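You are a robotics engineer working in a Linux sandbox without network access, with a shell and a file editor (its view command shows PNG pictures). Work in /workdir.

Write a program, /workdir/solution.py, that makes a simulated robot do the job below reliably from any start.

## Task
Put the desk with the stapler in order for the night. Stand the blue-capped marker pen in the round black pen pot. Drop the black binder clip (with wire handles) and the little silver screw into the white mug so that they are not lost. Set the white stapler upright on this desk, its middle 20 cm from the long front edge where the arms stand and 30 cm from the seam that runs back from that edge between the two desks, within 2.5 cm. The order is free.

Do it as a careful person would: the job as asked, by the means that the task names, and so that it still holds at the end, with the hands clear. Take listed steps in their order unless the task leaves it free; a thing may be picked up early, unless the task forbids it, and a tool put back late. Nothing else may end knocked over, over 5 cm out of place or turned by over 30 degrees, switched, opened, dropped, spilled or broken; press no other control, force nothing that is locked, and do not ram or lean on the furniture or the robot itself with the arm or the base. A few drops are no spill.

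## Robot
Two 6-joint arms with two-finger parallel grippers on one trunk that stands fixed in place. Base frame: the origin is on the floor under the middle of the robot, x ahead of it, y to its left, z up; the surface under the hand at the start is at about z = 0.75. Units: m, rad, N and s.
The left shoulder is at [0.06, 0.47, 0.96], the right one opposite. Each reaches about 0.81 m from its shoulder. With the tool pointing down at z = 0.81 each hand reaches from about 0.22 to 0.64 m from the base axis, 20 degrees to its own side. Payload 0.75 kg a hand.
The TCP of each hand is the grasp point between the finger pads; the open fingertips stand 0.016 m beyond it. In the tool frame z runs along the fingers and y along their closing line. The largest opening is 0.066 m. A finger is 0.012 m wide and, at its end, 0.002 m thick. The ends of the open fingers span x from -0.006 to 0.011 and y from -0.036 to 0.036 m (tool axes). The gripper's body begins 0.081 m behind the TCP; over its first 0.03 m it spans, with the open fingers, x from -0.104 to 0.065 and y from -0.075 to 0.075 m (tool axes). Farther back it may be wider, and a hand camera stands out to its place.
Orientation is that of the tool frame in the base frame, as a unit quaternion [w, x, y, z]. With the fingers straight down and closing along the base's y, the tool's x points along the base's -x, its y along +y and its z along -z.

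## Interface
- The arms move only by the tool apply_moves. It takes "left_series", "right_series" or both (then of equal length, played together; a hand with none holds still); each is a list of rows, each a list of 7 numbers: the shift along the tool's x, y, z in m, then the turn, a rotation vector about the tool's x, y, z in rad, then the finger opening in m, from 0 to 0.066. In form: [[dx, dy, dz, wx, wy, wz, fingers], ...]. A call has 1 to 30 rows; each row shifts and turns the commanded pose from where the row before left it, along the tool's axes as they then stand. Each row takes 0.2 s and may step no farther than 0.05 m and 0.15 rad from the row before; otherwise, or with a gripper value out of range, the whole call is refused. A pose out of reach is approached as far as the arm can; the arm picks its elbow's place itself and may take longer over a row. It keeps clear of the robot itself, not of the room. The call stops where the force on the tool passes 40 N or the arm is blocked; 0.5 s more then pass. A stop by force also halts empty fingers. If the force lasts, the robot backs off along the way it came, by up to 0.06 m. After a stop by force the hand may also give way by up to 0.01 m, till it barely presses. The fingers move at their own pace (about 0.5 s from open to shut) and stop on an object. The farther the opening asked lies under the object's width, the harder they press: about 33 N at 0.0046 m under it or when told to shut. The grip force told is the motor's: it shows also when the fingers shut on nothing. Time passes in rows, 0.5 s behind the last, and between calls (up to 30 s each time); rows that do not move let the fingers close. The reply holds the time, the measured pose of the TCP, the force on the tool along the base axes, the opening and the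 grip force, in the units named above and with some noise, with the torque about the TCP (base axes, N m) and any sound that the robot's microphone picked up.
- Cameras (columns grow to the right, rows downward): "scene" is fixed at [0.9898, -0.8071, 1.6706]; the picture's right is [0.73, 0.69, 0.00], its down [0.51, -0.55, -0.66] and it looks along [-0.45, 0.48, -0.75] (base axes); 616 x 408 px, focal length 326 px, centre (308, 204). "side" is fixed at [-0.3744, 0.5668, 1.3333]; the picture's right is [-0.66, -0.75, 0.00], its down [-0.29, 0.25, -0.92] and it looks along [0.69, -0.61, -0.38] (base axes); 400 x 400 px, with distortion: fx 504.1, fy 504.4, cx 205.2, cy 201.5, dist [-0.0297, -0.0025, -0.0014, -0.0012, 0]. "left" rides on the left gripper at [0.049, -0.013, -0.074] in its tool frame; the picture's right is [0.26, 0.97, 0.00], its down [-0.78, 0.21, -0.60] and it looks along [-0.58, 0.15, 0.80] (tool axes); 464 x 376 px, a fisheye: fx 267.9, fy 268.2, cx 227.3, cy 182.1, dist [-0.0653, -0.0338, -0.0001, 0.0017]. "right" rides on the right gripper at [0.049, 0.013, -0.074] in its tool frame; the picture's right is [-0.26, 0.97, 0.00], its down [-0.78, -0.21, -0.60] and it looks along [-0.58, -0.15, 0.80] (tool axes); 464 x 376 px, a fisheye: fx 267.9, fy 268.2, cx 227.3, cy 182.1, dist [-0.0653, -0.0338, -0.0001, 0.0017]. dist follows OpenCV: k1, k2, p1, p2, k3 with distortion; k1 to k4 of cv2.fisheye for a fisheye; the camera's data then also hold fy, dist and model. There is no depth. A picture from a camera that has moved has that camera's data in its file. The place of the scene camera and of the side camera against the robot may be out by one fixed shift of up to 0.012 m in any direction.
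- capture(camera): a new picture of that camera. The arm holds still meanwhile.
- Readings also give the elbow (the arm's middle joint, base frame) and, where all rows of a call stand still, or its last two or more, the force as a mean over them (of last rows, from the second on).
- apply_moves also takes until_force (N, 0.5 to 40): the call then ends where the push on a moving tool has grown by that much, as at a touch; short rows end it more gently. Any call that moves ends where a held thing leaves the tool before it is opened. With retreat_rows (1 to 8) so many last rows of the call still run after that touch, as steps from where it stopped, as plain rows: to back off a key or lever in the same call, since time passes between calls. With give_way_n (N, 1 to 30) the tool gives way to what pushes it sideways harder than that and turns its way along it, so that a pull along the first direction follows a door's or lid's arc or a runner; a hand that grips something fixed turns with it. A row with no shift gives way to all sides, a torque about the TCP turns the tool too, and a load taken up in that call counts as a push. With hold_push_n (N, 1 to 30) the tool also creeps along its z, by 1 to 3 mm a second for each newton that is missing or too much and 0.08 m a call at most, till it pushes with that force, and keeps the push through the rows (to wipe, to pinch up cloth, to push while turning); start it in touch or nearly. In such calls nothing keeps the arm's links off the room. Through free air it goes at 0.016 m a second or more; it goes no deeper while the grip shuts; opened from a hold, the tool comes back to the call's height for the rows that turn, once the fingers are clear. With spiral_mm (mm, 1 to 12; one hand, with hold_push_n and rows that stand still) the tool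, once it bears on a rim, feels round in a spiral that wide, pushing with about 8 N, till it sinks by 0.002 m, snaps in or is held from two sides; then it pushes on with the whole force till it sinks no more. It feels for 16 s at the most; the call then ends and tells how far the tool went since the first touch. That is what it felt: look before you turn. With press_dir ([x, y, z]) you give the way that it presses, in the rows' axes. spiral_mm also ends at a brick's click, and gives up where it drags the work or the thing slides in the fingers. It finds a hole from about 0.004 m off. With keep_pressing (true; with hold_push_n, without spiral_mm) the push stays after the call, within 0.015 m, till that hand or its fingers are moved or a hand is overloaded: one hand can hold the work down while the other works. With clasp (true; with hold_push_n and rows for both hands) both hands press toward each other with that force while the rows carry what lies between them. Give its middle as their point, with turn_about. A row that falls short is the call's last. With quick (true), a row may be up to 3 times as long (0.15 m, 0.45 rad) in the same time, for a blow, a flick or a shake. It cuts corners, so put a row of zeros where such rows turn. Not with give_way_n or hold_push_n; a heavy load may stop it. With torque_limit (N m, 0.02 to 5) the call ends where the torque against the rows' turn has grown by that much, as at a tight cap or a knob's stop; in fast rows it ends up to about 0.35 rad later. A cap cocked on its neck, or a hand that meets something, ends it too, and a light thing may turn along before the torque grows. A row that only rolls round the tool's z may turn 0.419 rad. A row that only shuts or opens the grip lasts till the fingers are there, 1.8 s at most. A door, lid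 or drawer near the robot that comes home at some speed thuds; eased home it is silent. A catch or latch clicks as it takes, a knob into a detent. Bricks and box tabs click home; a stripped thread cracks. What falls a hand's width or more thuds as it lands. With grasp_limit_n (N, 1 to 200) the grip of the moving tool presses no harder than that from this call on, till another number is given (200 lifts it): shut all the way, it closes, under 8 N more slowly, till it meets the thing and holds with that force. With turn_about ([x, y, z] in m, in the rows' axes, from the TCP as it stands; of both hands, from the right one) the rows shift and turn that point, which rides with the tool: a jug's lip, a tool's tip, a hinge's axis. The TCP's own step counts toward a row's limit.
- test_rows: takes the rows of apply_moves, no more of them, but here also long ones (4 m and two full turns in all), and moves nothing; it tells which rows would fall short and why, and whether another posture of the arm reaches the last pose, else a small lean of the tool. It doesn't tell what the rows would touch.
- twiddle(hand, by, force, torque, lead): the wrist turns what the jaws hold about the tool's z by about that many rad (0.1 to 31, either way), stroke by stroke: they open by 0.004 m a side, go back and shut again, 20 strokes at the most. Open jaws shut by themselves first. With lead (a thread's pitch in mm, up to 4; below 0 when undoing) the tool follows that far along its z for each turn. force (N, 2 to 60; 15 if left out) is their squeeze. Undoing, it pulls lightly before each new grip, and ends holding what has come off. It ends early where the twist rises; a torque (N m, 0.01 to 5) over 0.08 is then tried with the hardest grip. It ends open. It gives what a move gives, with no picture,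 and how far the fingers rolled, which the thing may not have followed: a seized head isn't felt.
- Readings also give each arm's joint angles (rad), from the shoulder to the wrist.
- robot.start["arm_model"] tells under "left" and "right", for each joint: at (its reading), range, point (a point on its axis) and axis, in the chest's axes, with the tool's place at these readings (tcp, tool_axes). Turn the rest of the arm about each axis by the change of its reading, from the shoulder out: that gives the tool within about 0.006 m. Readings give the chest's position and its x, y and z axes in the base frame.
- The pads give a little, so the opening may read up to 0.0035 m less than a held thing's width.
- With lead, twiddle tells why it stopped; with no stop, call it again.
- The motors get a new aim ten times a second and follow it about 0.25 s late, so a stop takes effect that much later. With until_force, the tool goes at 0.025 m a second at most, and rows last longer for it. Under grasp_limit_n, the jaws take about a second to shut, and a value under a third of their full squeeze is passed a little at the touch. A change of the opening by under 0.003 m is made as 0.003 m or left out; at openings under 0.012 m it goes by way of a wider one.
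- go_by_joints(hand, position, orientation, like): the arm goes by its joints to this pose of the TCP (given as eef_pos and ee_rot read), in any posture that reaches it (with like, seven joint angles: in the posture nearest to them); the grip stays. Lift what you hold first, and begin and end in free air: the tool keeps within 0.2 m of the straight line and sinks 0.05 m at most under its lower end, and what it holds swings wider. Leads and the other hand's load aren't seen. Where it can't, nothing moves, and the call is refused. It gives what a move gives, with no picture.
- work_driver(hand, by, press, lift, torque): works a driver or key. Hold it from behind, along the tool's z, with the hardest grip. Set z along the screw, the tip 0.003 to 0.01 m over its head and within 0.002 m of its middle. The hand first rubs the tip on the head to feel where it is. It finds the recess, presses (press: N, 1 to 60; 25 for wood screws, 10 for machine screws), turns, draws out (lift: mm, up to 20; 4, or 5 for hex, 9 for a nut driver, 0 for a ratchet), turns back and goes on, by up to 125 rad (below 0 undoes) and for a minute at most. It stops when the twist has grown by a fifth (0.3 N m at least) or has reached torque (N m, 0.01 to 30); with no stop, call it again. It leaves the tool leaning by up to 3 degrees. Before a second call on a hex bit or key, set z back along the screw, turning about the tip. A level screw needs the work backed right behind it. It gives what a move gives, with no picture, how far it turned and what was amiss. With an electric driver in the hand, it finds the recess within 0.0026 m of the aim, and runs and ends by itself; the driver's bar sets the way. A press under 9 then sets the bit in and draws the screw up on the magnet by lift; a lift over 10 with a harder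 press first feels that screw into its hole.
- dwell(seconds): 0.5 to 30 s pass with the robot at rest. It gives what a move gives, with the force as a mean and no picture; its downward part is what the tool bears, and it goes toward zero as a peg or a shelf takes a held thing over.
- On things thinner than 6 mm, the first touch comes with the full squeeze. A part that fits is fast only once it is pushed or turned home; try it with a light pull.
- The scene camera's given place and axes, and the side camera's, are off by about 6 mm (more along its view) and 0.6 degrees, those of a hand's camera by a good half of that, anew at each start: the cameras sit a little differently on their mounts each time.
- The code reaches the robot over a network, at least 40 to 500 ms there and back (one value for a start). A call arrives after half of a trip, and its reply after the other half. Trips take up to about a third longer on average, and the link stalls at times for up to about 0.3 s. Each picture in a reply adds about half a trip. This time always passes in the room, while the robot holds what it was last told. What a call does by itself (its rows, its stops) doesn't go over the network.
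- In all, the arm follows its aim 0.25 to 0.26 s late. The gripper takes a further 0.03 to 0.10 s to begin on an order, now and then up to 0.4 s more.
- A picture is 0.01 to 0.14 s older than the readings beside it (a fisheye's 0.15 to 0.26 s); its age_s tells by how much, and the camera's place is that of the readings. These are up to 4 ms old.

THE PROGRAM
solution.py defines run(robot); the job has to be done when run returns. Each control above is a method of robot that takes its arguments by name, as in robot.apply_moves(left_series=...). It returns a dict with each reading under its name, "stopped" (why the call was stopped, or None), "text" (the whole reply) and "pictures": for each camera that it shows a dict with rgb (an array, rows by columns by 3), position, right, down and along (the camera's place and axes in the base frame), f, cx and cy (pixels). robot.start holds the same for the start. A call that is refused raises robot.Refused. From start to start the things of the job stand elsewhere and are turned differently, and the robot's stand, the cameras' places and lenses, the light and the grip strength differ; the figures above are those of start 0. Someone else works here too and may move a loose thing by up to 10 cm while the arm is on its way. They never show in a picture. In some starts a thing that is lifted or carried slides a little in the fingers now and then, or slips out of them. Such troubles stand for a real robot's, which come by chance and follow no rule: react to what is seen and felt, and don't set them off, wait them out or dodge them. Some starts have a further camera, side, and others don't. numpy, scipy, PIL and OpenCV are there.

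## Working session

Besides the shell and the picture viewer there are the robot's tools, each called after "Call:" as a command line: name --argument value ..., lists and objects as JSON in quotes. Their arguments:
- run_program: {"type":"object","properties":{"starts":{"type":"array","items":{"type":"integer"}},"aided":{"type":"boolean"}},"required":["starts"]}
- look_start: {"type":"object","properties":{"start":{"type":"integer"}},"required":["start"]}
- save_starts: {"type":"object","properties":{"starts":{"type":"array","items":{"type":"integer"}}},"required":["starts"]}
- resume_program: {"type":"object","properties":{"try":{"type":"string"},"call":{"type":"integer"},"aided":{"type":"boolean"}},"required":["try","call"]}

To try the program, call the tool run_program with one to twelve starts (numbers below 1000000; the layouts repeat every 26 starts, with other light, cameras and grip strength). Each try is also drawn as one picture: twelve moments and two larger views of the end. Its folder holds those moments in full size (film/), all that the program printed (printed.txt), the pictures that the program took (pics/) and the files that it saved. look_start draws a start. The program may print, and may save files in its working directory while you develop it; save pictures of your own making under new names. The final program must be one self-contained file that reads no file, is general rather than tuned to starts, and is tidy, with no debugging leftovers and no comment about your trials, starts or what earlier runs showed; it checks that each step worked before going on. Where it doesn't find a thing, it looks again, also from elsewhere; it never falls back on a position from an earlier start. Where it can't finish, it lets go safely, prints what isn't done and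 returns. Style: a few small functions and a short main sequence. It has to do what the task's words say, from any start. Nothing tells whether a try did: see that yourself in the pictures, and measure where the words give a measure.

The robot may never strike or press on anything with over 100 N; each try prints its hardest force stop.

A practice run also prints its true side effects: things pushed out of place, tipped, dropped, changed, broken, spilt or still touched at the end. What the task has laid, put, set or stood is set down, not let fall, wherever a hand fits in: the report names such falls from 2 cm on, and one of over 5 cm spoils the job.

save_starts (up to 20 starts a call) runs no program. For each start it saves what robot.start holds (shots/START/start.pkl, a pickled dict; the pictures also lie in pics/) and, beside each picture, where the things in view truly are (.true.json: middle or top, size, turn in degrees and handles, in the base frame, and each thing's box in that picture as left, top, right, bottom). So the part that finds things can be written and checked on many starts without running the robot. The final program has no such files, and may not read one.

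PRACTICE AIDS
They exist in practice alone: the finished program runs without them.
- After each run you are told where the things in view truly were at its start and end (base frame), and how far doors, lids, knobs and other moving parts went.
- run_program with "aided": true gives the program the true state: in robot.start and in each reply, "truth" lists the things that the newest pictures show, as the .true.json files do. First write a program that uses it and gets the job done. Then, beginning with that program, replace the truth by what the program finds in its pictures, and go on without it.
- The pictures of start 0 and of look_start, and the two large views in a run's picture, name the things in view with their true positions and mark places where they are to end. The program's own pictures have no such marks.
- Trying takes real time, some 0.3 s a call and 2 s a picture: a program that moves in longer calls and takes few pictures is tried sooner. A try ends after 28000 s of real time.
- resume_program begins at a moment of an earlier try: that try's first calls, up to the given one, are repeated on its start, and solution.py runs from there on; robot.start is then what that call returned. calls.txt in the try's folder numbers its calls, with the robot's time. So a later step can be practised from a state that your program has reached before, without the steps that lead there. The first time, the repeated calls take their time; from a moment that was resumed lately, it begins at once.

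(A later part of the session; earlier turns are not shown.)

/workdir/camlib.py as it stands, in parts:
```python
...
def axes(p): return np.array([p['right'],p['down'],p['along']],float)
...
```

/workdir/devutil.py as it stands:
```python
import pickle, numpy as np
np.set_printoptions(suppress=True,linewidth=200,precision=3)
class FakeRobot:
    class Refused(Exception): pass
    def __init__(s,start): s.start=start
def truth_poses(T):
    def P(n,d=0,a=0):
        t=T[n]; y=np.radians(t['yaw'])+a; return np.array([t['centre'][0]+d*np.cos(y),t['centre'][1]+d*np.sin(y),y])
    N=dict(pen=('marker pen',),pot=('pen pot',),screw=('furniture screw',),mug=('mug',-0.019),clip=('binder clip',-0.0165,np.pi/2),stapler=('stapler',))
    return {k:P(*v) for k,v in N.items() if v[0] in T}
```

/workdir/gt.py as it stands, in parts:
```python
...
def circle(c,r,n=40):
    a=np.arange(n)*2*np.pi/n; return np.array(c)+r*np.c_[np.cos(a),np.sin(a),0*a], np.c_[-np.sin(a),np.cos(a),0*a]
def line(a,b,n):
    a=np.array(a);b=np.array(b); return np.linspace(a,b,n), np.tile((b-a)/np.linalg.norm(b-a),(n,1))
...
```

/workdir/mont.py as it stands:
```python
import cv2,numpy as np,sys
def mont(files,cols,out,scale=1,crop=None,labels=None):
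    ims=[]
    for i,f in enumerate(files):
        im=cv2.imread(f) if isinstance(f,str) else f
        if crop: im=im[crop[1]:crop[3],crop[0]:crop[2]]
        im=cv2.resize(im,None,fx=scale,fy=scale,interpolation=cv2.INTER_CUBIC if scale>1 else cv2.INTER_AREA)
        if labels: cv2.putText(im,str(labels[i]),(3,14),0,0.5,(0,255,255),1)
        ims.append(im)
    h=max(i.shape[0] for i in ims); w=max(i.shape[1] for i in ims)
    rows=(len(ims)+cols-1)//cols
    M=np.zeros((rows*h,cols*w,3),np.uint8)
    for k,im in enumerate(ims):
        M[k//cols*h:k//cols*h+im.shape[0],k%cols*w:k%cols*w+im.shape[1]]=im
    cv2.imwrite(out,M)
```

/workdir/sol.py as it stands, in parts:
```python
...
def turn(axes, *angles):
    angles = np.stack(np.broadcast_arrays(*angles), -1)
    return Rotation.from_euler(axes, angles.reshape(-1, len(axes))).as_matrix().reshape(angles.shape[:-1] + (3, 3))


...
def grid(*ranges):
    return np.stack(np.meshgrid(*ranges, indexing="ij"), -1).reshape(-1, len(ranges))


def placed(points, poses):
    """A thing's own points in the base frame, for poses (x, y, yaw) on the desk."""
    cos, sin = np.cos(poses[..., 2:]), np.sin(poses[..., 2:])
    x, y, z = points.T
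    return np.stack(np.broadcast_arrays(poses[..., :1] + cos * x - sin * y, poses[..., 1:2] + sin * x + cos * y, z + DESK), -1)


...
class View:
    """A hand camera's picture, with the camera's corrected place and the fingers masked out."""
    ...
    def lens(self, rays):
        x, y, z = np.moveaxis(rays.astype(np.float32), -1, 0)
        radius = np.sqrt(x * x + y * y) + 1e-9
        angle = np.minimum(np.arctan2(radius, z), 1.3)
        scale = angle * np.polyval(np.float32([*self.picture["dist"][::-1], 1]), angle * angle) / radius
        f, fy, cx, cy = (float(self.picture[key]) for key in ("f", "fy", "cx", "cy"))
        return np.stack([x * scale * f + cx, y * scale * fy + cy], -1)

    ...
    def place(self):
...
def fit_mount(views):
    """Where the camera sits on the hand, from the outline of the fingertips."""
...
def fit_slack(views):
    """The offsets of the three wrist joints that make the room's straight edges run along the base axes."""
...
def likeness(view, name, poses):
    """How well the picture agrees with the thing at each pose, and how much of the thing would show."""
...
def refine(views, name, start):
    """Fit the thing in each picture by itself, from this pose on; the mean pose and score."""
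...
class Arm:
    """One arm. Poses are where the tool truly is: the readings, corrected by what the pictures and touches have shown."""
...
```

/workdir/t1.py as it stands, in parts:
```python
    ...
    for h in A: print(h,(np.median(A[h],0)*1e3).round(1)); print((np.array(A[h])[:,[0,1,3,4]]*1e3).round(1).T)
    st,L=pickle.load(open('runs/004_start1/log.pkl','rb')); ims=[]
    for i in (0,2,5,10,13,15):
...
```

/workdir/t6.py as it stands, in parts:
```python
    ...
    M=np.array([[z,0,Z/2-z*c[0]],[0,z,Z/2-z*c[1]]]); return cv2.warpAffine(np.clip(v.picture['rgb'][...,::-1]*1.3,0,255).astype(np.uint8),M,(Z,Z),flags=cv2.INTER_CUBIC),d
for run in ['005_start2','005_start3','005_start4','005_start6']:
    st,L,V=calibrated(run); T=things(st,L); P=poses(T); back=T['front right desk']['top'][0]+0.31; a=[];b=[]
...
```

```bash
cd /workdir && cut -c1-170 runs/006_start1/trace.txt | grep -v "go_by" | head -190
```

```text
  look 0 left
  look 1 left
  look 2 left
  look 3 left
  look 4 left
slack (-16,-13,10) mount (-5,52,22)
  look 5 right
  look 6 right
  look 7 right
  look 8 right
  look 9 right
slack (-22,-4,-32) mount (-3,-3,49)
seam (457)
seam (762)
  find pot [0] 10 size (178, 353) -> (477,-148) 0 deg score 0.65 err (-2,0) -90
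  find mug [0] 10 size (178, 353) -> (558,288) 0 deg score 0.89 err (0,6) 12
handle 152 -12.0
  find stapler [0] 10 size (89, 177) -> (618,96) -81 deg score 0.72 err (1,4) 0
  find pen [0] 10 size (89, 177) -> (262,-159) -126 deg score 0.86 err (1,1) 0
  find clip [0] 10 size (89, 177) -> (449,147) -31 deg score 0.54 err (0,6) 4
  find screw [0] 10 size (178, 353) -> (403,206) 0 deg score 0.86 err (-1,5) 28
PLAN pen left cost 3.54 point (-46,0,9) tilt -32 roll 0 (289,-121,770)
    #24 t47 apply l n3 d(0,0,0) p (280,470,1130) F (9,-0,8) w 45.0  
  look 10 left
  find pen [10] 1 size (9, 9) -> (257,-167) -124 deg score 0.85 err (-4,-7) 2
    #27 t52 apply l n6 d(-29,6,69) p (283,-129,795) F (-13,27,4) w 45.0  
  glide off (-0,-0,0)
  look 11 left
  find pen [11] 1 size (9, 9) -> (255,-169) -124 deg score 0.73 err (-6,-9) 2
    #29 t53 apply l n1 d(-1,0,4) p (283,-132,792) F (-17,30,4) w 45.0  
    #30 t54 apply l n1 d(2,-2,2) p (281,-133,792) F (3,-5,4) w 45.0  
    #31 t54 apply l n1 d(3,-1,2) p (281,-132,788) F (-3,7,4) w 45.0  
    #32 t55 apply l n1 d(2,0,2) p (281,-131,786) F (4,-8,4) w 45.0  
    #33 t56 apply l n1 d(2,1,2) p (280,-130,780) F (-10,18,5) w 45.0  
    #34 t57 apply l n1 d(1,2,3) p (281,-132,778) F (3,-4,4) w 45.0  
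    #35 t58 apply l n1 d(2,-0,2) p (282,-131,775) F (4,-8,3) w 45.0  
    #36 t59 apply l n1 d(1,-0,3) p (282,-130,771) F (-16,29,5) w 45.0  
    #37 t60 apply l n1 d(1,0,3) p (283,-132,771) F (4,-7,4) w 45.0  
    #38 t60 apply l n1 d(2,-2,2) p (283,-132,771) F (13,-21,5) w 45.0  
    #39 t61 apply l n1 d(-3,-0,-5) p (282,-132,771) F (-3,3,3) w 45.5  
  lower True off (1,-2,2) herr (0)
  look 12 left
  find pen [12] 1 size (9, 9) -> (249,-172) -119 deg score 0.43 err (-12,-12) 7
  find pen [12] 1 size (44, 44) -> (281,-135) -307 deg score 0.54 err (20,25) 179
RETRY in pick the pen has moved
    #41 t63 apply l n3 d(0,0,0) p (279,-130,771) F (-10,19,6) w 64.8  
    #42 t65 apply l n6 d(-44,-3,-67) p (276,-124,820) F (-1,1,-9) w 65.6  
    #43 t66 apply r n3 d(0,0,0) p (280,-470,1129) F (11,1,9) w 66.0  
    #44 t68 apply r n6 d(-6,-0,-80) p (273,-469,1210) F (-9,1,-15) w 66.0  
PLAN clip left cost 0.17 point (-2,0,7) tilt 0 roll 0 (451,145,767)
    #46 t71 apply l n3 d(0,0,0) p (277,-125,826) F (19,-34,-4) w 53.6  
  look 13 left
  find clip [13] 1 size (9, 9) -> (447,148) -44 deg score 0.55 err (-2,8) -9
    #49 t74 apply l n4 d(-4,2,41) p (453,144,816) F (2,-2,4) w 53.6  
    #50 t75 apply l n2 d(5,-0,22) p (448,147,792) F (-4,3,5) w 53.6  
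  glide off (-1,1,-1)
  look 14 left
  find clip [14] 1 size (9, 9) -> (444,147) -38 deg score 0.56 err (-4,6) -3
    #52 t76 apply l n2 d(-1,-3,3) p (450,145,790) F (4,-2,5) w 53.6  
    #53 t77 apply l n1 d(2,-2,3) p (447,144,787) F (2,-1,3) w 53.6  
    #54 t78 apply l n1 d(0,0,3) p (447,145,784) F (5,-2,6) w 53.6  
    #55 t79 apply l n1 d(-0,0,3) p (446,145,782) F (4,-2,5) w 53.6  
    #56 t80 apply l n1 d(-0,0,3) p (444,146,776) F (-12,11,3) w 53.6  
    #57 t80 apply l n1 d(-3,0,3) p (446,145,773) F (-9,7,4) w 53.6  
    #58 t81 apply l n1 d(-1,0,3) p (447,145,769) F (-7,6,4) w 53.6  
    #59 t82 apply l n1 d(0,0,3) p (447,144,767) F (-10,7,6) w 53.6  
    #60 t83 apply l n1 d(1,1,3) p (448,144,766) F (-0,1,11) w 53.4  
    #61 t84 apply l n1 d(1,0,3) p (448,144,766) F (6,-6,12) w 53.3  
    #62 t84 apply l n1 d(0,-0,-6) p (448,144,766) F (3,-4,4) w 53.3  
  lower True off (1,-1,-1) herr (2)
  look 15 left
  find clip [15] 1 size (9, 9) -> (445,146) -34 deg score 0.46 err (-4,6) 1
    #64 t86 apply l n2 d(1,0,-1) p (447,144,767) F (1,-2,2) w 53.6  
  glide off (-0,-0,-1)
    #65 t87 apply l n3 d(0,0,0) p (448,146,767) F (-0,0,3) w 31.0  
    #66 t88 apply l n3 d(1,-2,-41) p (439,152,785) F (-2,2,-10) w 31.0  
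    #67 t90 apply l n2 d(-9,-2,-23) p (445,145,808) F (3,-3,-8) w 31.0  
  glide off (-2,0,1)
PICKED clip
  look 16 left
  find mug [16] 1 size (17, 17) -> (542,288) 0 deg score 0.48 err (-15,6) 12
  look 17 left
  find mug [17] 1 size (17, 17) -> (523,290) 0 deg score 0.16 err (-34,8) 12
  find mug [17] 1 size (87, 87) -> (641,246) 0 deg score 0.18 err (84,-36) 12
  look 18 left
  look 19 left
  look 20 left
  look 21 left
  look 22 left
  find mug [18] 5 size (178, 353) -> (558,289) 0 deg score 0.74 err (1,8) 12
handle 164 -12.0
  look 23 left
  find mug [23] 1 size (17, 17) -> (561,301) 0 deg score 0.47 err (4,19) 12
    #86 t106 apply l n1 d(12,-0,-3) p (561,307,905) F (13,-5,3) w 31.0  
    #87 t107 apply l n1 d(-0,1,-8) p (561,307,903) F (22,-7,2) w 31.0  
    #88 t108 apply l n1 d(-1,1,-11) p (561,308,907) F (-4,1,-7) w 31.0  
    #89 t109 apply l n1 d(-1,2,-7) p (562,307,912) F (14,-4,-2) w 31.0  
  glide off (0,0,-1)
  look 24 left
    #91 t110 apply l n3 d(0,1,34) p (567,305,898) F (11,-4,5) w 31.0  
    #92 t111 apply l n2 d(1,-5,19) p (563,306,883) F (-8,4,1) w 31.0  
    #93 t112 apply l n1 d(1,-1,5) p (562,305,878) F (-1,1,4) w 31.0  
  glide off (0,-1,0)
    #94 t113 apply l n1 d(1,-0,3) p (562,306,874) F (-12,5,1) w 31.0  
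    #95 t114 apply l n1 d(1,1,3) p (562,306,873) F (5,-2,7) w 31.0  
    #96 t114 apply l n1 d(1,-0,3) p (562,306,870) F (4,-2,6) w 31.0  
    #97 t115 apply l n1 d(1,-0,3) p (563,306,868) F (5,-2,6) w 31.0  
    #98 t116 apply l n1 d(1,-0,3) p (561,306,865) F (4,-2,4) w 31.0  
    #99 t117 apply l n1 d(0,1,3) p (562,307,862) F (5,-1,8) w 31.0  
  lower False off (-0,1,-1) herr (0)
  look 25 left
    #101 t119 apply l n3 d(0,0,0) p (562,307,862) F (-4,2,-2) w 43.0  
  look 26 left
    #103 t121 apply l n6 d(-3,-2,-87) p (560,309,921) F (-1,-1,-8) w 43.0  
    #104 t122 apply l n2 d(-3,2,-28) p (563,307,948) F (-1,0,-9) w 43.0  
  glide off (0,1,-0)
    #105 t124 apply l n3 d(0,0,0) p (563,307,951) F (-3,1,-8) w 66.0  
  look 27 left
DELIVERED clip None
PLAN screw left cost 0.08 point (0,0,6) tilt 0 roll 0 (401,202,767)
    #107 t126 apply l n3 d(0,0,0) p (563,307,951) F (-4,2,-8) w 32.0  
  look 28 left
  find screw [28] 1 size (17, 17) -> (407,208) 0 deg score 0.79 err (3,7) 28
    #110 t129 apply l n4 d(2,8,47) p (407,198,810) F (2,-3,5) w 32.0  
    #111 t130 apply l n2 d(4,-5,17) p (404,203,792) F (2,-3,6) w 32.0  
  glide off (-0,-1,-0)
  look 29 left
  find screw [29] 1 size (17, 17) -> (407,206) 0 deg score 0.73 err (3,5) 28
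    #113 t131 apply l n1 d(-0,1,3) p (403,204,788) F (-5,3,4) w 32.0  
    #114 t132 apply l n1 d(-0,2,3) p (402,204,783) F (-12,8,4) w 32.0  
    #115 t133 apply l n1 d(-0,4,3) p (404,202,780) F (-12,7,5) w 32.0  
    #116 t134 apply l n1 d(0,0,3) p (407,201,777) F (-6,5,5) w 32.0  
    #117 t134 apply l n1 d(0,-2,3) p (408,200,777) F (2,-2,6) w 32.0  
    #118 t135 apply l n1 d(0,-4,3) p (407,201,773) F (1,-3,4) w 32.0  
    #119 t136 apply l n1 d(-0,-2,3) p (405,203,771) F (2,-1,5) w 32.0  
    #120 t137 apply l n1 d(-1,1,3) p (403,204,767) F (0,-1,5) w 32.0  
    #121 t138 apply l n1 d(-1,2,3) p (405,202,766) F (-3,2,10) w 31.1  
    #122 t138 apply l n1 d(-0,0,3) p (405,202,766) F (-6,6,17) w 30.5  
    #123 t139 apply l n1 d(-0,-0,-6) p (405,202,766) F (-3,3,11) w 30.9  
  lower True off (0,0,0) herr (0)
  look 30 left
  find screw [30] 1 size (17, 17) -> (409,207) 0 deg score 0.58 err (5,6) 28
  glide off (-2,-0,-1)
    #125 t141 apply l n3 d(0,0,0) p (405,202,766) F (-1,0,8) w 10.0  
    #126 t142 apply l n3 d(1,0,-41) p (398,207,787) F (-2,1,-9) w 10.0  
    #127 t143 apply l n2 d(0,9,-21) p (407,202,808) F (-2,1,-9) w 10.0  
  glide off (-0,-0,1)
PICKED screw
  look 31 left
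  find mug [31] 1 size (17, 17) -> (558,302) 0 deg score 0.46 err (1,20) 12
    #131 t147 apply l n1 d(1,0,-7) p (557,298,892) F (-10,3,-2) w 10.0  
    #132 t147 apply l n1 d(-1,0,-7) p (558,297,892) F (20,-7,2) w 10.0  
    #133 t148 apply l n1 d(-1,-1,-7) p (557,296,894) F (23,-7,-0) w 10.0  
    #134 t149 apply l n1 d(1,-0,-5) p (557,297,899) F (17,-6,-4) w 10.0  
  glide off (0,-0,-1)
  look 32 left
    #136 t150 apply l n3 d(1,0,34) p (557,297,880) F (13,-4,3) w 10.0  
    #137 t152 apply l n2 d(0,-0,16) p (557,297,872) F (-2,1,5) w 10.0  
    #138 t152 apply l n1 d(1,0,8) p (555,297,861) F (-20,7,0) w 10.0  
  glide off (-2,0,-3)
    #139 t153 apply l n1 d(0,2,3) p (557,296,858) F (-22,7,1) w 10.0  
    #140 t154 apply l n1 d(1,-0,3) p (560,296,858) F (-1,-0,5) w 10.0  
    #141 t155 apply l n1 d(0,-3,3) p (557,297,852) F (4,-3,3) w 10.0  
    #142 t156 apply l n1 d(-0,-0,3) p (557,297,851) F (6,-1,5) w 10.0  
    #143 t156 apply l n1 d(-0,-0,3) p (557,298,848) F (-9,2,4) w 10.0  
  lower False off (-0,1,-1) herr (0)
  look 33 left
    #145 t158 apply l n3 d(0,0,0) p (556,298,848) F (-7,2,-2) w 22.0  
  look 34 left
    #147 t160 apply l n6 d(-3,-1,-86) p (556,299,908) F (-2,0,-8) w 22.0  
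    #148 t161 apply l n2 d(-2,-0,-26) p (558,297,937) F (13,-4,-4) w 22.0  
  glide off (1,0,3)
    #149 t163 apply l n3 d(0,0,0) p (558,297,936) F (15,-5,4) w 65.6  
  look 35 left
DELIVERED screw None
PLAN stapler left cost 1.98 point (-10,0,17) tilt -32 roll 8 (615,105,776)
    #151 t165 apply l n3 d(0,0,0) p (557,298,936) F (-16,5,-5) w 51.6  
  look 36 left
  find stapler [36] 1 size (9, 9) -> (616,99) -82 deg score 0.38 err (-1,7) -1
  find stapler [36] 1 size (33, 44) -> (609,129) -257 deg score 0.41 err (-8,37) -176
PLAN stapler left cost 1.18 point (-10,0,17) tilt -32 roll 0 (611,119,776)
    #155 t169 apply l n3 d(0,0,0) p (596,152,848) F (4,-2,5) w 51.6  
  look 37 left
  find stapler [37] 1 size (9, 9) -> (608,133) -258 deg score 0.45 err (-9,41) -177
    #160 t174 apply l n5 d(-12,4,64) p (611,128,796) F (-29,12,4) w 51.6  
    #161 t174 apply l n1 d(-7,-1,-2) p (610,122,798) F (-26,11,3) w 51.6  
  glide off (-1,-1,-3)
  look 38 left
  find stapler [38] 1 size (9, 9) -> (579,129) -251 deg score 0.21 err (-38,37) -170
  find stapler [38] 1 size (34, 44) -> (644,106) -245 deg score 0.38 err (27,14) -164
```

```bash
cd /workdir && cat > sv.py <<'EOF'
# show views of a run with the found outlines: sv.py run ids...
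import sys,pickle,cv2,numpy as np,sol
from devutil import *
from mont import mont
def load(run):
    st,V,LOG=pickle.load(open(f'runs/{run}/views.pkl','rb')); A={h:sol.Arm(FakeRobot(st),h) for h in ('left','right')}; out=[]
    for i,d in enumerate(V):
        a=A[d['hand']]; a.slack,a.mount,a.height_error,a.load=d['slack'],d['mount'],d['height_error'],d['load']
        a.reading={a.name+'_joint angles':np.insert(d['joints'],2,0),a.name+'_grip_width':d['opening']}
        v=sol.View(a,d['picture']); v.id=i; v.truth=d['truth']; v.height_error=d['height_error']; out.append(v)
    return st,out,LOG
def draw(v,LOG,gain=1.3):
    im=np.clip(v.picture['rgb'][...,::-1]*gain,0,255).astype(np.uint8).copy()
    cv2.drawContours(im,cv2.findContours(v.clear.astype(np.uint8),1,1)[0],-1,(255,128,0))
    for l in LOG:
        if v.id in l['views']:
            for c in sol.CUES[l['name']]:
                for u in v.lens((sol.placed((c[2]+c[3])/2,l['pose'])-v.eye)@v.axes.T): cv2.circle(im,tuple(u.round().astype(int).tolist()),1,(0,0,255),-1)
    return im
if __name__=='__main__':
    st,V,LOG=load(sys.argv[1]); ids=list(map(int,sys.argv[2:]))
    mont([draw(V[i],LOG) for i in ids],4,'v/a.png',labels=ids)
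EOF
python sv.py 006_start1 1 2 11 12 15 16 17 23 25 27 30 31 35 36 37 38
```

```text
(no output)
```

View /workdir/v/a.png

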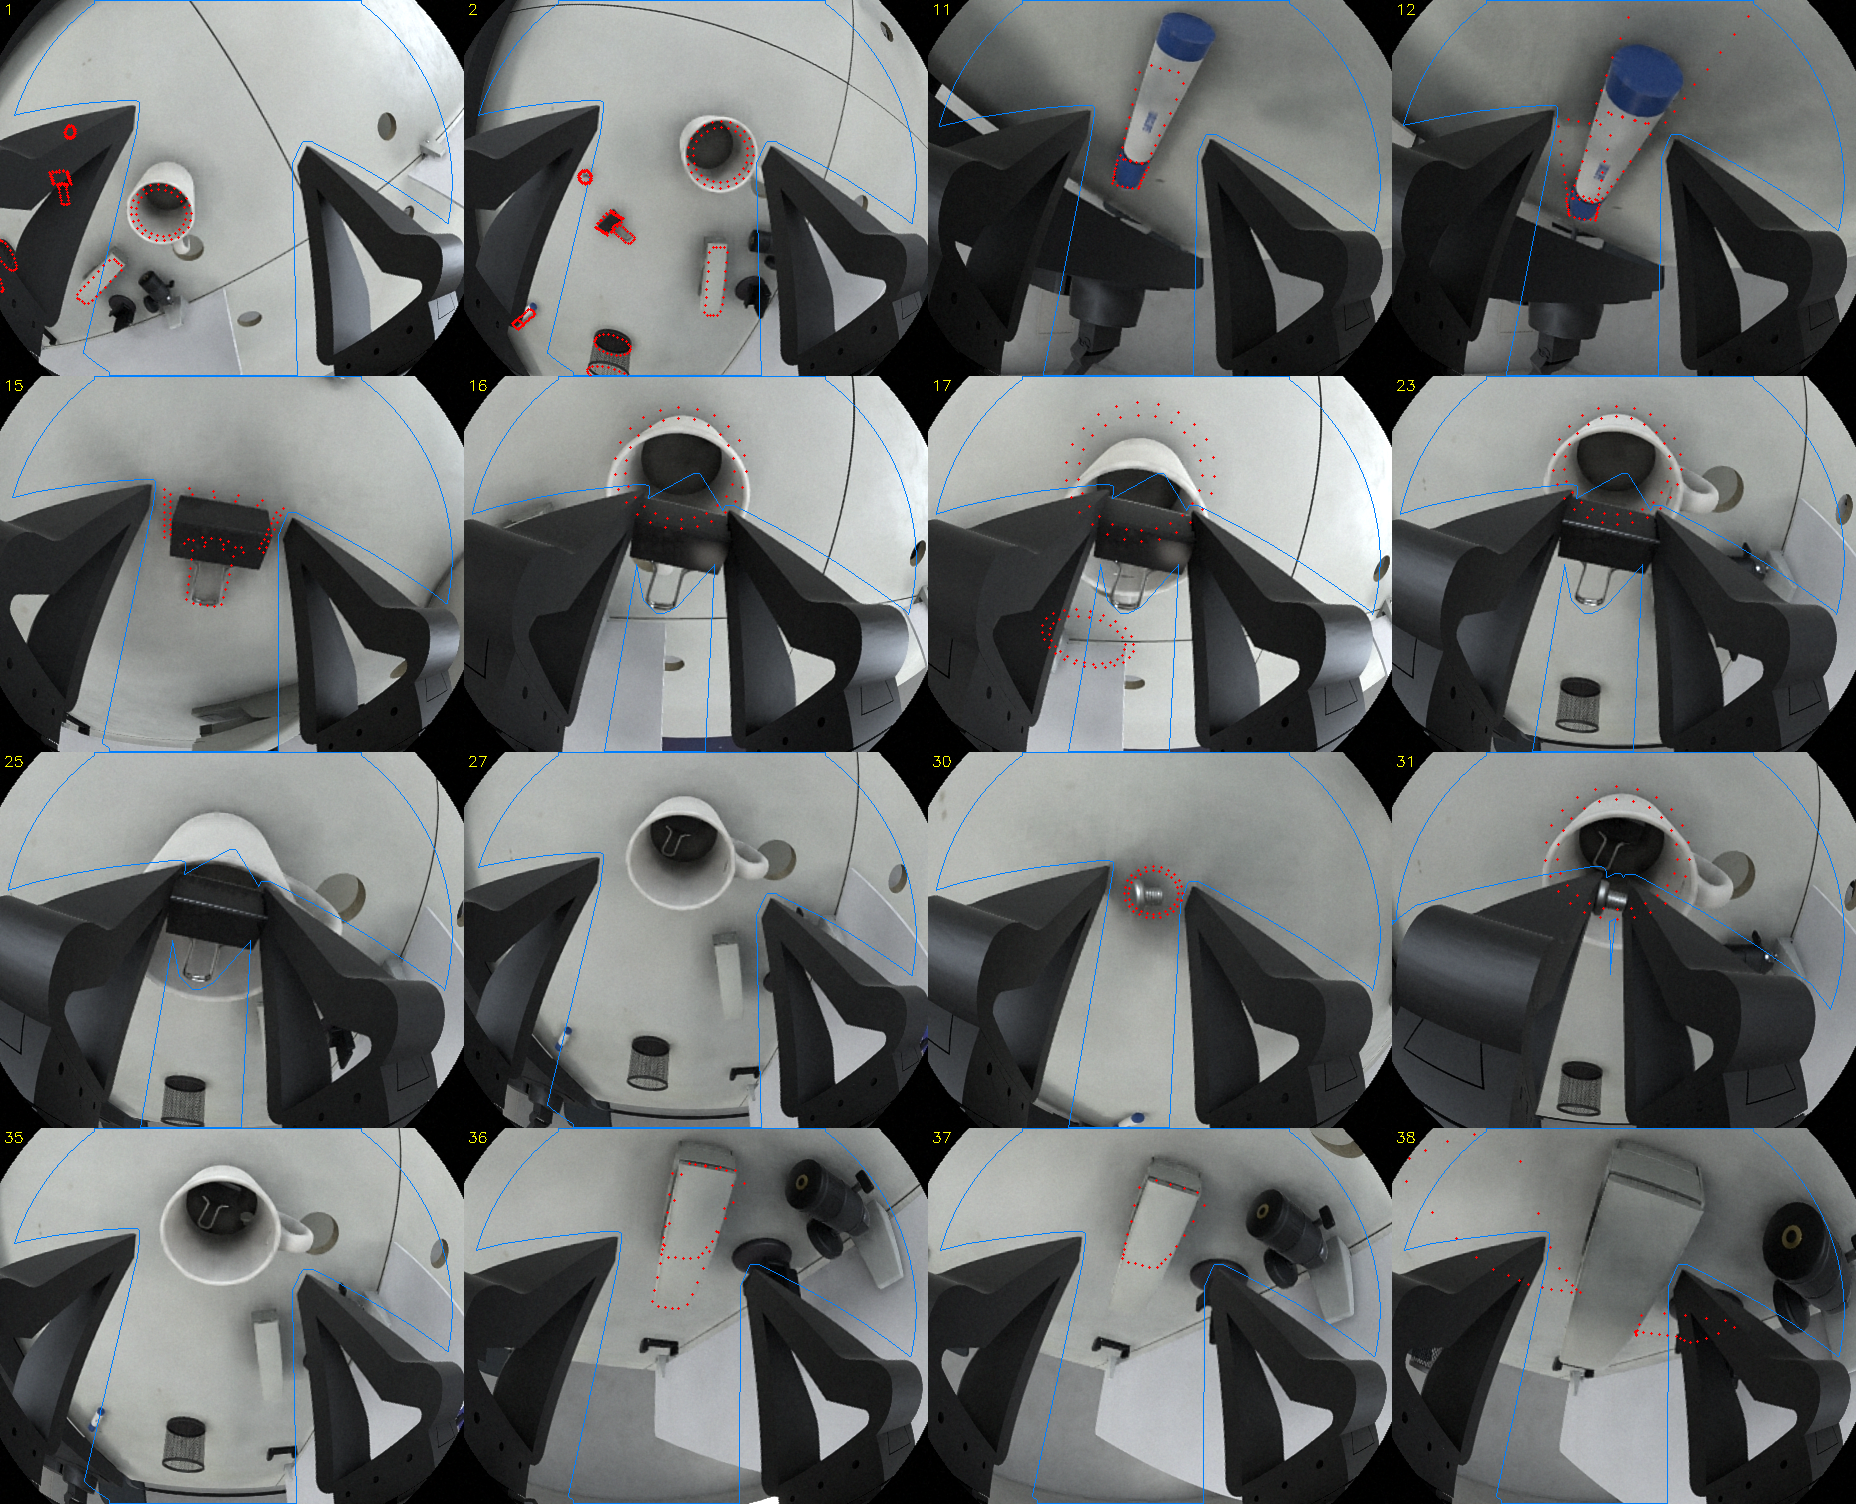

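```bash
cd /workdir && cat > ds.py <<'EOF'
# old survey datasets as sol.View lists
import sol,pickle,copy,numpy as np
from devutil import *
def old(run):
    st,L=pickle.load(open(f'runs/{run}/log.pkl','rb')); T={t['name']:t for t in st['truth']}; out=[]
    for l in L:
        for t in l['c'].get('truth',[]): T.setdefault(t['name'],t)
    for h in ('left','right'):
        a=sol.Arm(FakeRobot(st),h); V=[]
        for i,l in enumerate(L):
            if l.get('h','left')==h: a.reading=l['r']; v=sol.View(a,l['c']['pictures'][h]); v.id=i; V.append(v)
        if not V: continue
        W=[v for v in V if v.opening>0.064]; a.mount=sol.fit_mount(W[:4])
        for v in V: v.place()
        a.slack=sol.fit_slack(W[:8])
        for v in V: v.place()
        out+=V
    return T,out
EOF
cat > t9.py <<'EOF'
from ds import *
import cv2
from mont import mont
from sol import *
D=[old(r) for r in ['005_start2','005_start3','005_start4','005_start6','004_start1']]
ims=[]
for n,z,hx,hy in (('pen',0.014,0.08,0.02),('clip',0.008,0.05,0.025),('stapler',None,0.08,0.03)):
    C=[]
    for T,V in D:
        P=truth_poses(T)[n]
        for v in V:
            d=v.eye-np.r_[P[:2],0.76]
            if likeness(v,n,P[None])[1][0]<0.95 or np.linalg.norm(d)>0.42: continue
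            C.append((np.hypot(*d[:2])/d[2]+np.linalg.norm(d),v,P))
    for _,v,P in sorted(C,key=lambda c:c[0])[:6]:
        p,s=refine([v],n,P); 
        g=grid(np.arange(-hy,hy,0.0003),np.arange(-0.08,0.08,0.0003))[:,::-1]; zz=np.full(len(g),z) if z else np.interp(g[:,0],[-0.058,-0.004,0.05],[0.029,0.049,0.059])
        u=v.lens((placed(np.c_[g,zz],p)-v.eye)@v.axes.T).reshape(-1,534,2)
        im=cv2.remap(np.clip(v.picture['rgb'][...,::-1]*1.3,0,255).astype(np.uint8),u,None,cv2.INTER_CUBIC)
        for x in np.arange(-0.07,0.071,0.01): cv2.line(im,(int((x+0.08)/0.0003),0),(int((x+0.08)/0.0003),14 if abs(x)<1e-6 else 6),(0,0,255))
        for y in np.arange(-0.02,0.021,0.01): cv2.line(im,(0,int((y+hy)/0.0003)),(8,int((y+hy)/0.0003)),(0,0,255))
        e=turn('Z',-p[2])@(v.eye-np.r_[p[:2],0.75]); cv2.putText(im,str((e*100).round()),(12,im.shape[0]-6),0,0.45,(0,255,255)); ims.append(im)
mont(ims,3,'v/a.png')
EOF
python t9.py
```

```text
Traceback (most recent call last):
  File "/workdir/t9.py", line 5, in <module>
    D=[old(r) for r in ['005_start2','005_start3','005_start4','005_start6','004_start1']]
       ~~~^^^
  File "/workdir/ds.py", line 5, in old
    st,L=pickle.load(open(f'runs/{run}/log.pkl','rb')); T={t['name']:t for t in st['truth']}; out=[]
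                                                                                ~~^^^^^^^^^
KeyError: 'truth'
```

View /workdir/v/a.png

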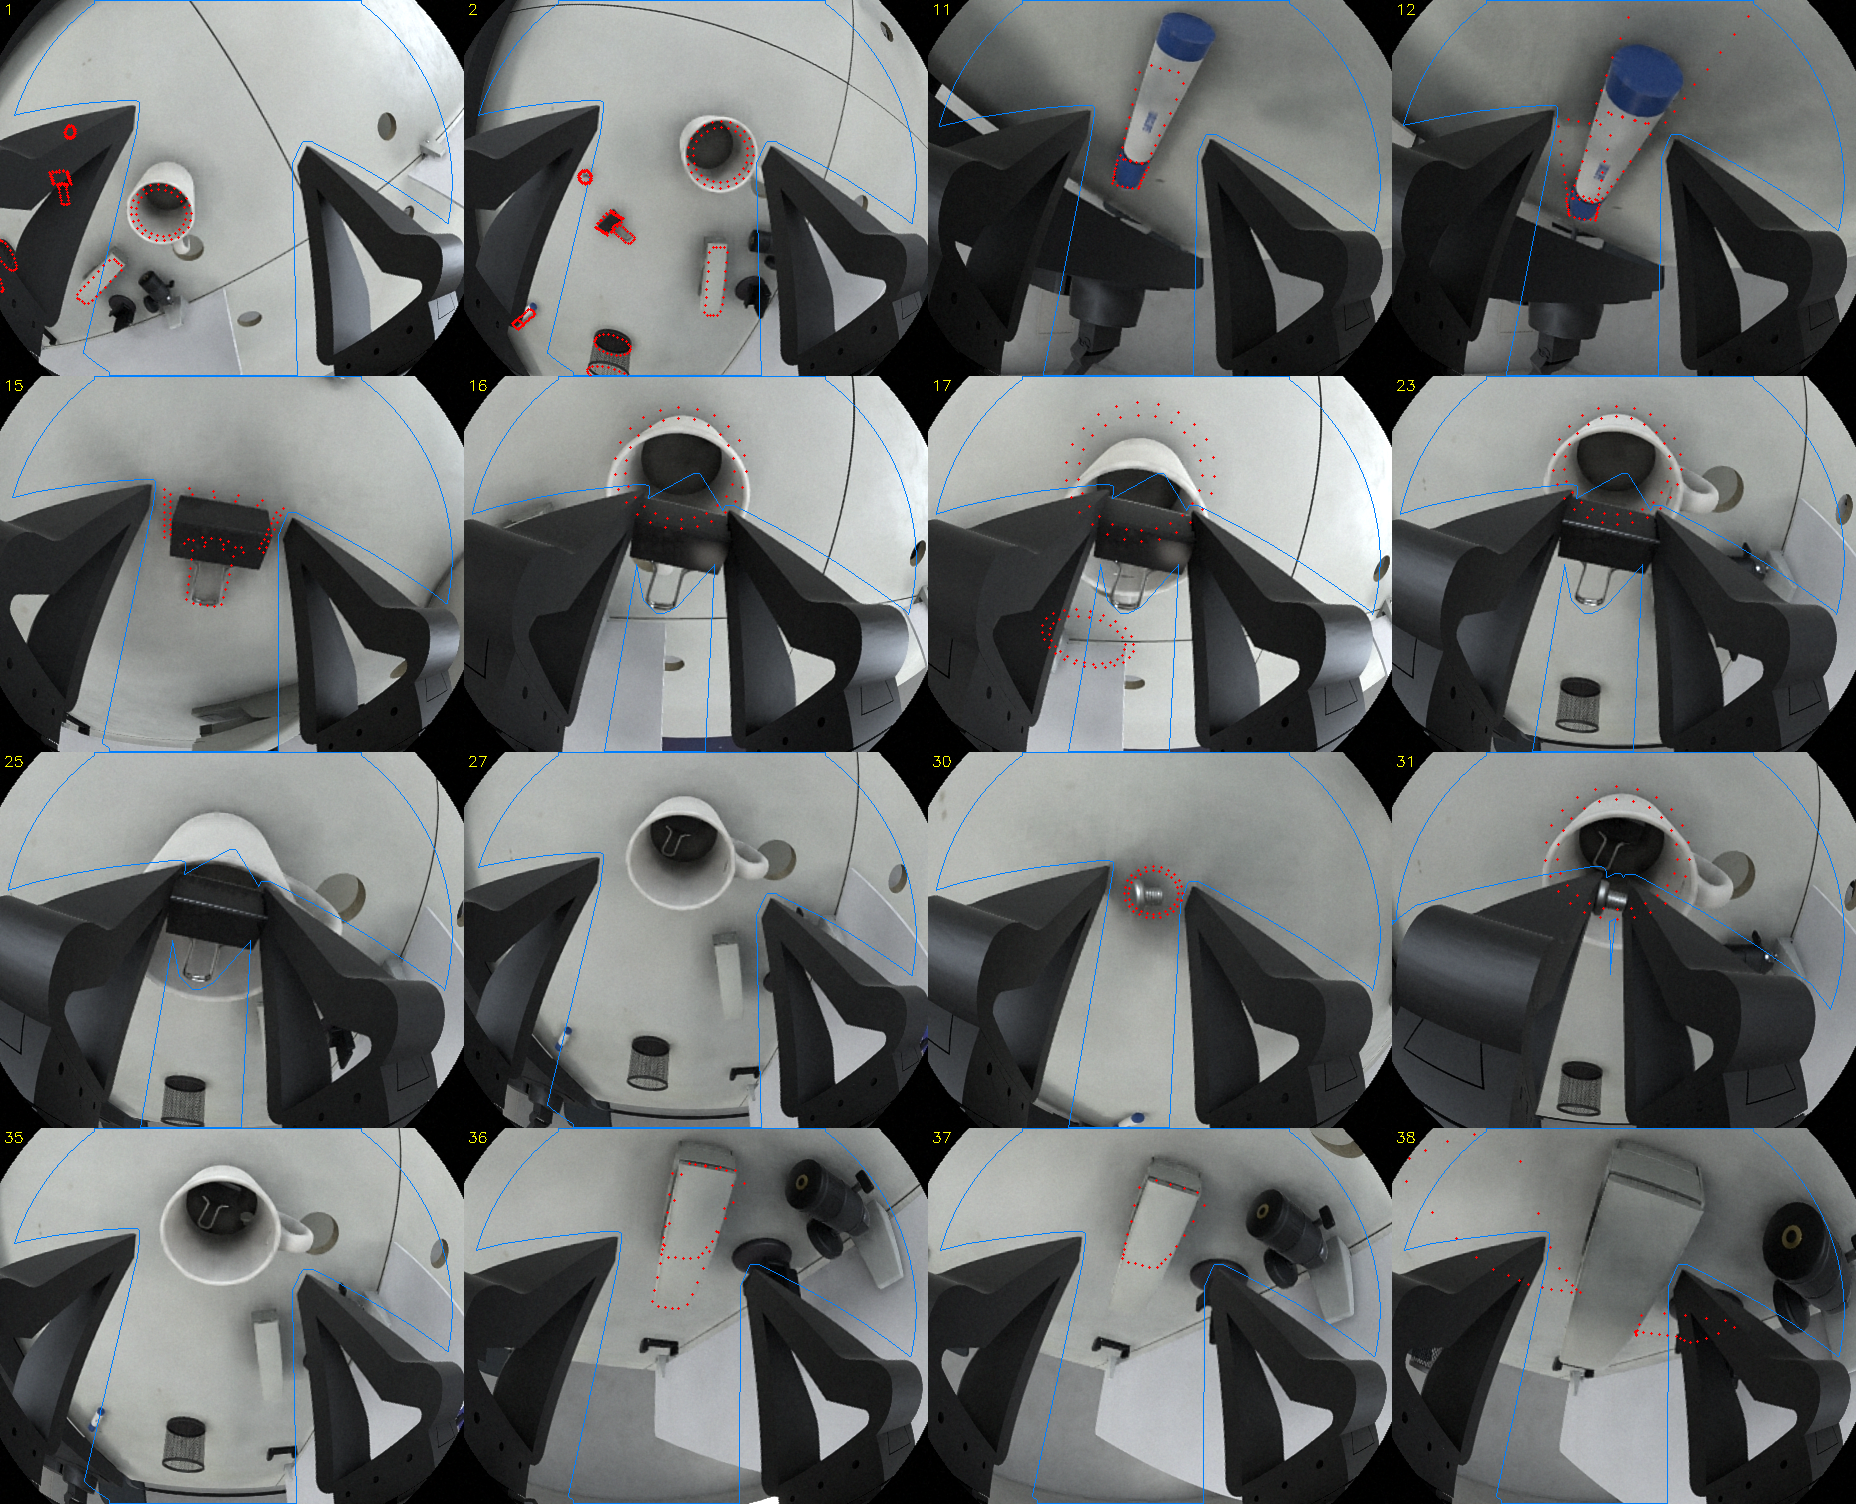

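```bash
cd /workdir && sed -i "s/T={t\['name'\]:t for t in st\['truth'\]}; out=\[\]/import camlib; T=camlib.truth(int(run.split('start')[1])%26); T.update({t['name']:t for t in st.get('truth',[])}); out=[]/" ds.py && python t9.py && python -c "
import cv2; print(cv2.imread('v/a.png').shape)"
```

```text
(1200, 1602, 3)
```

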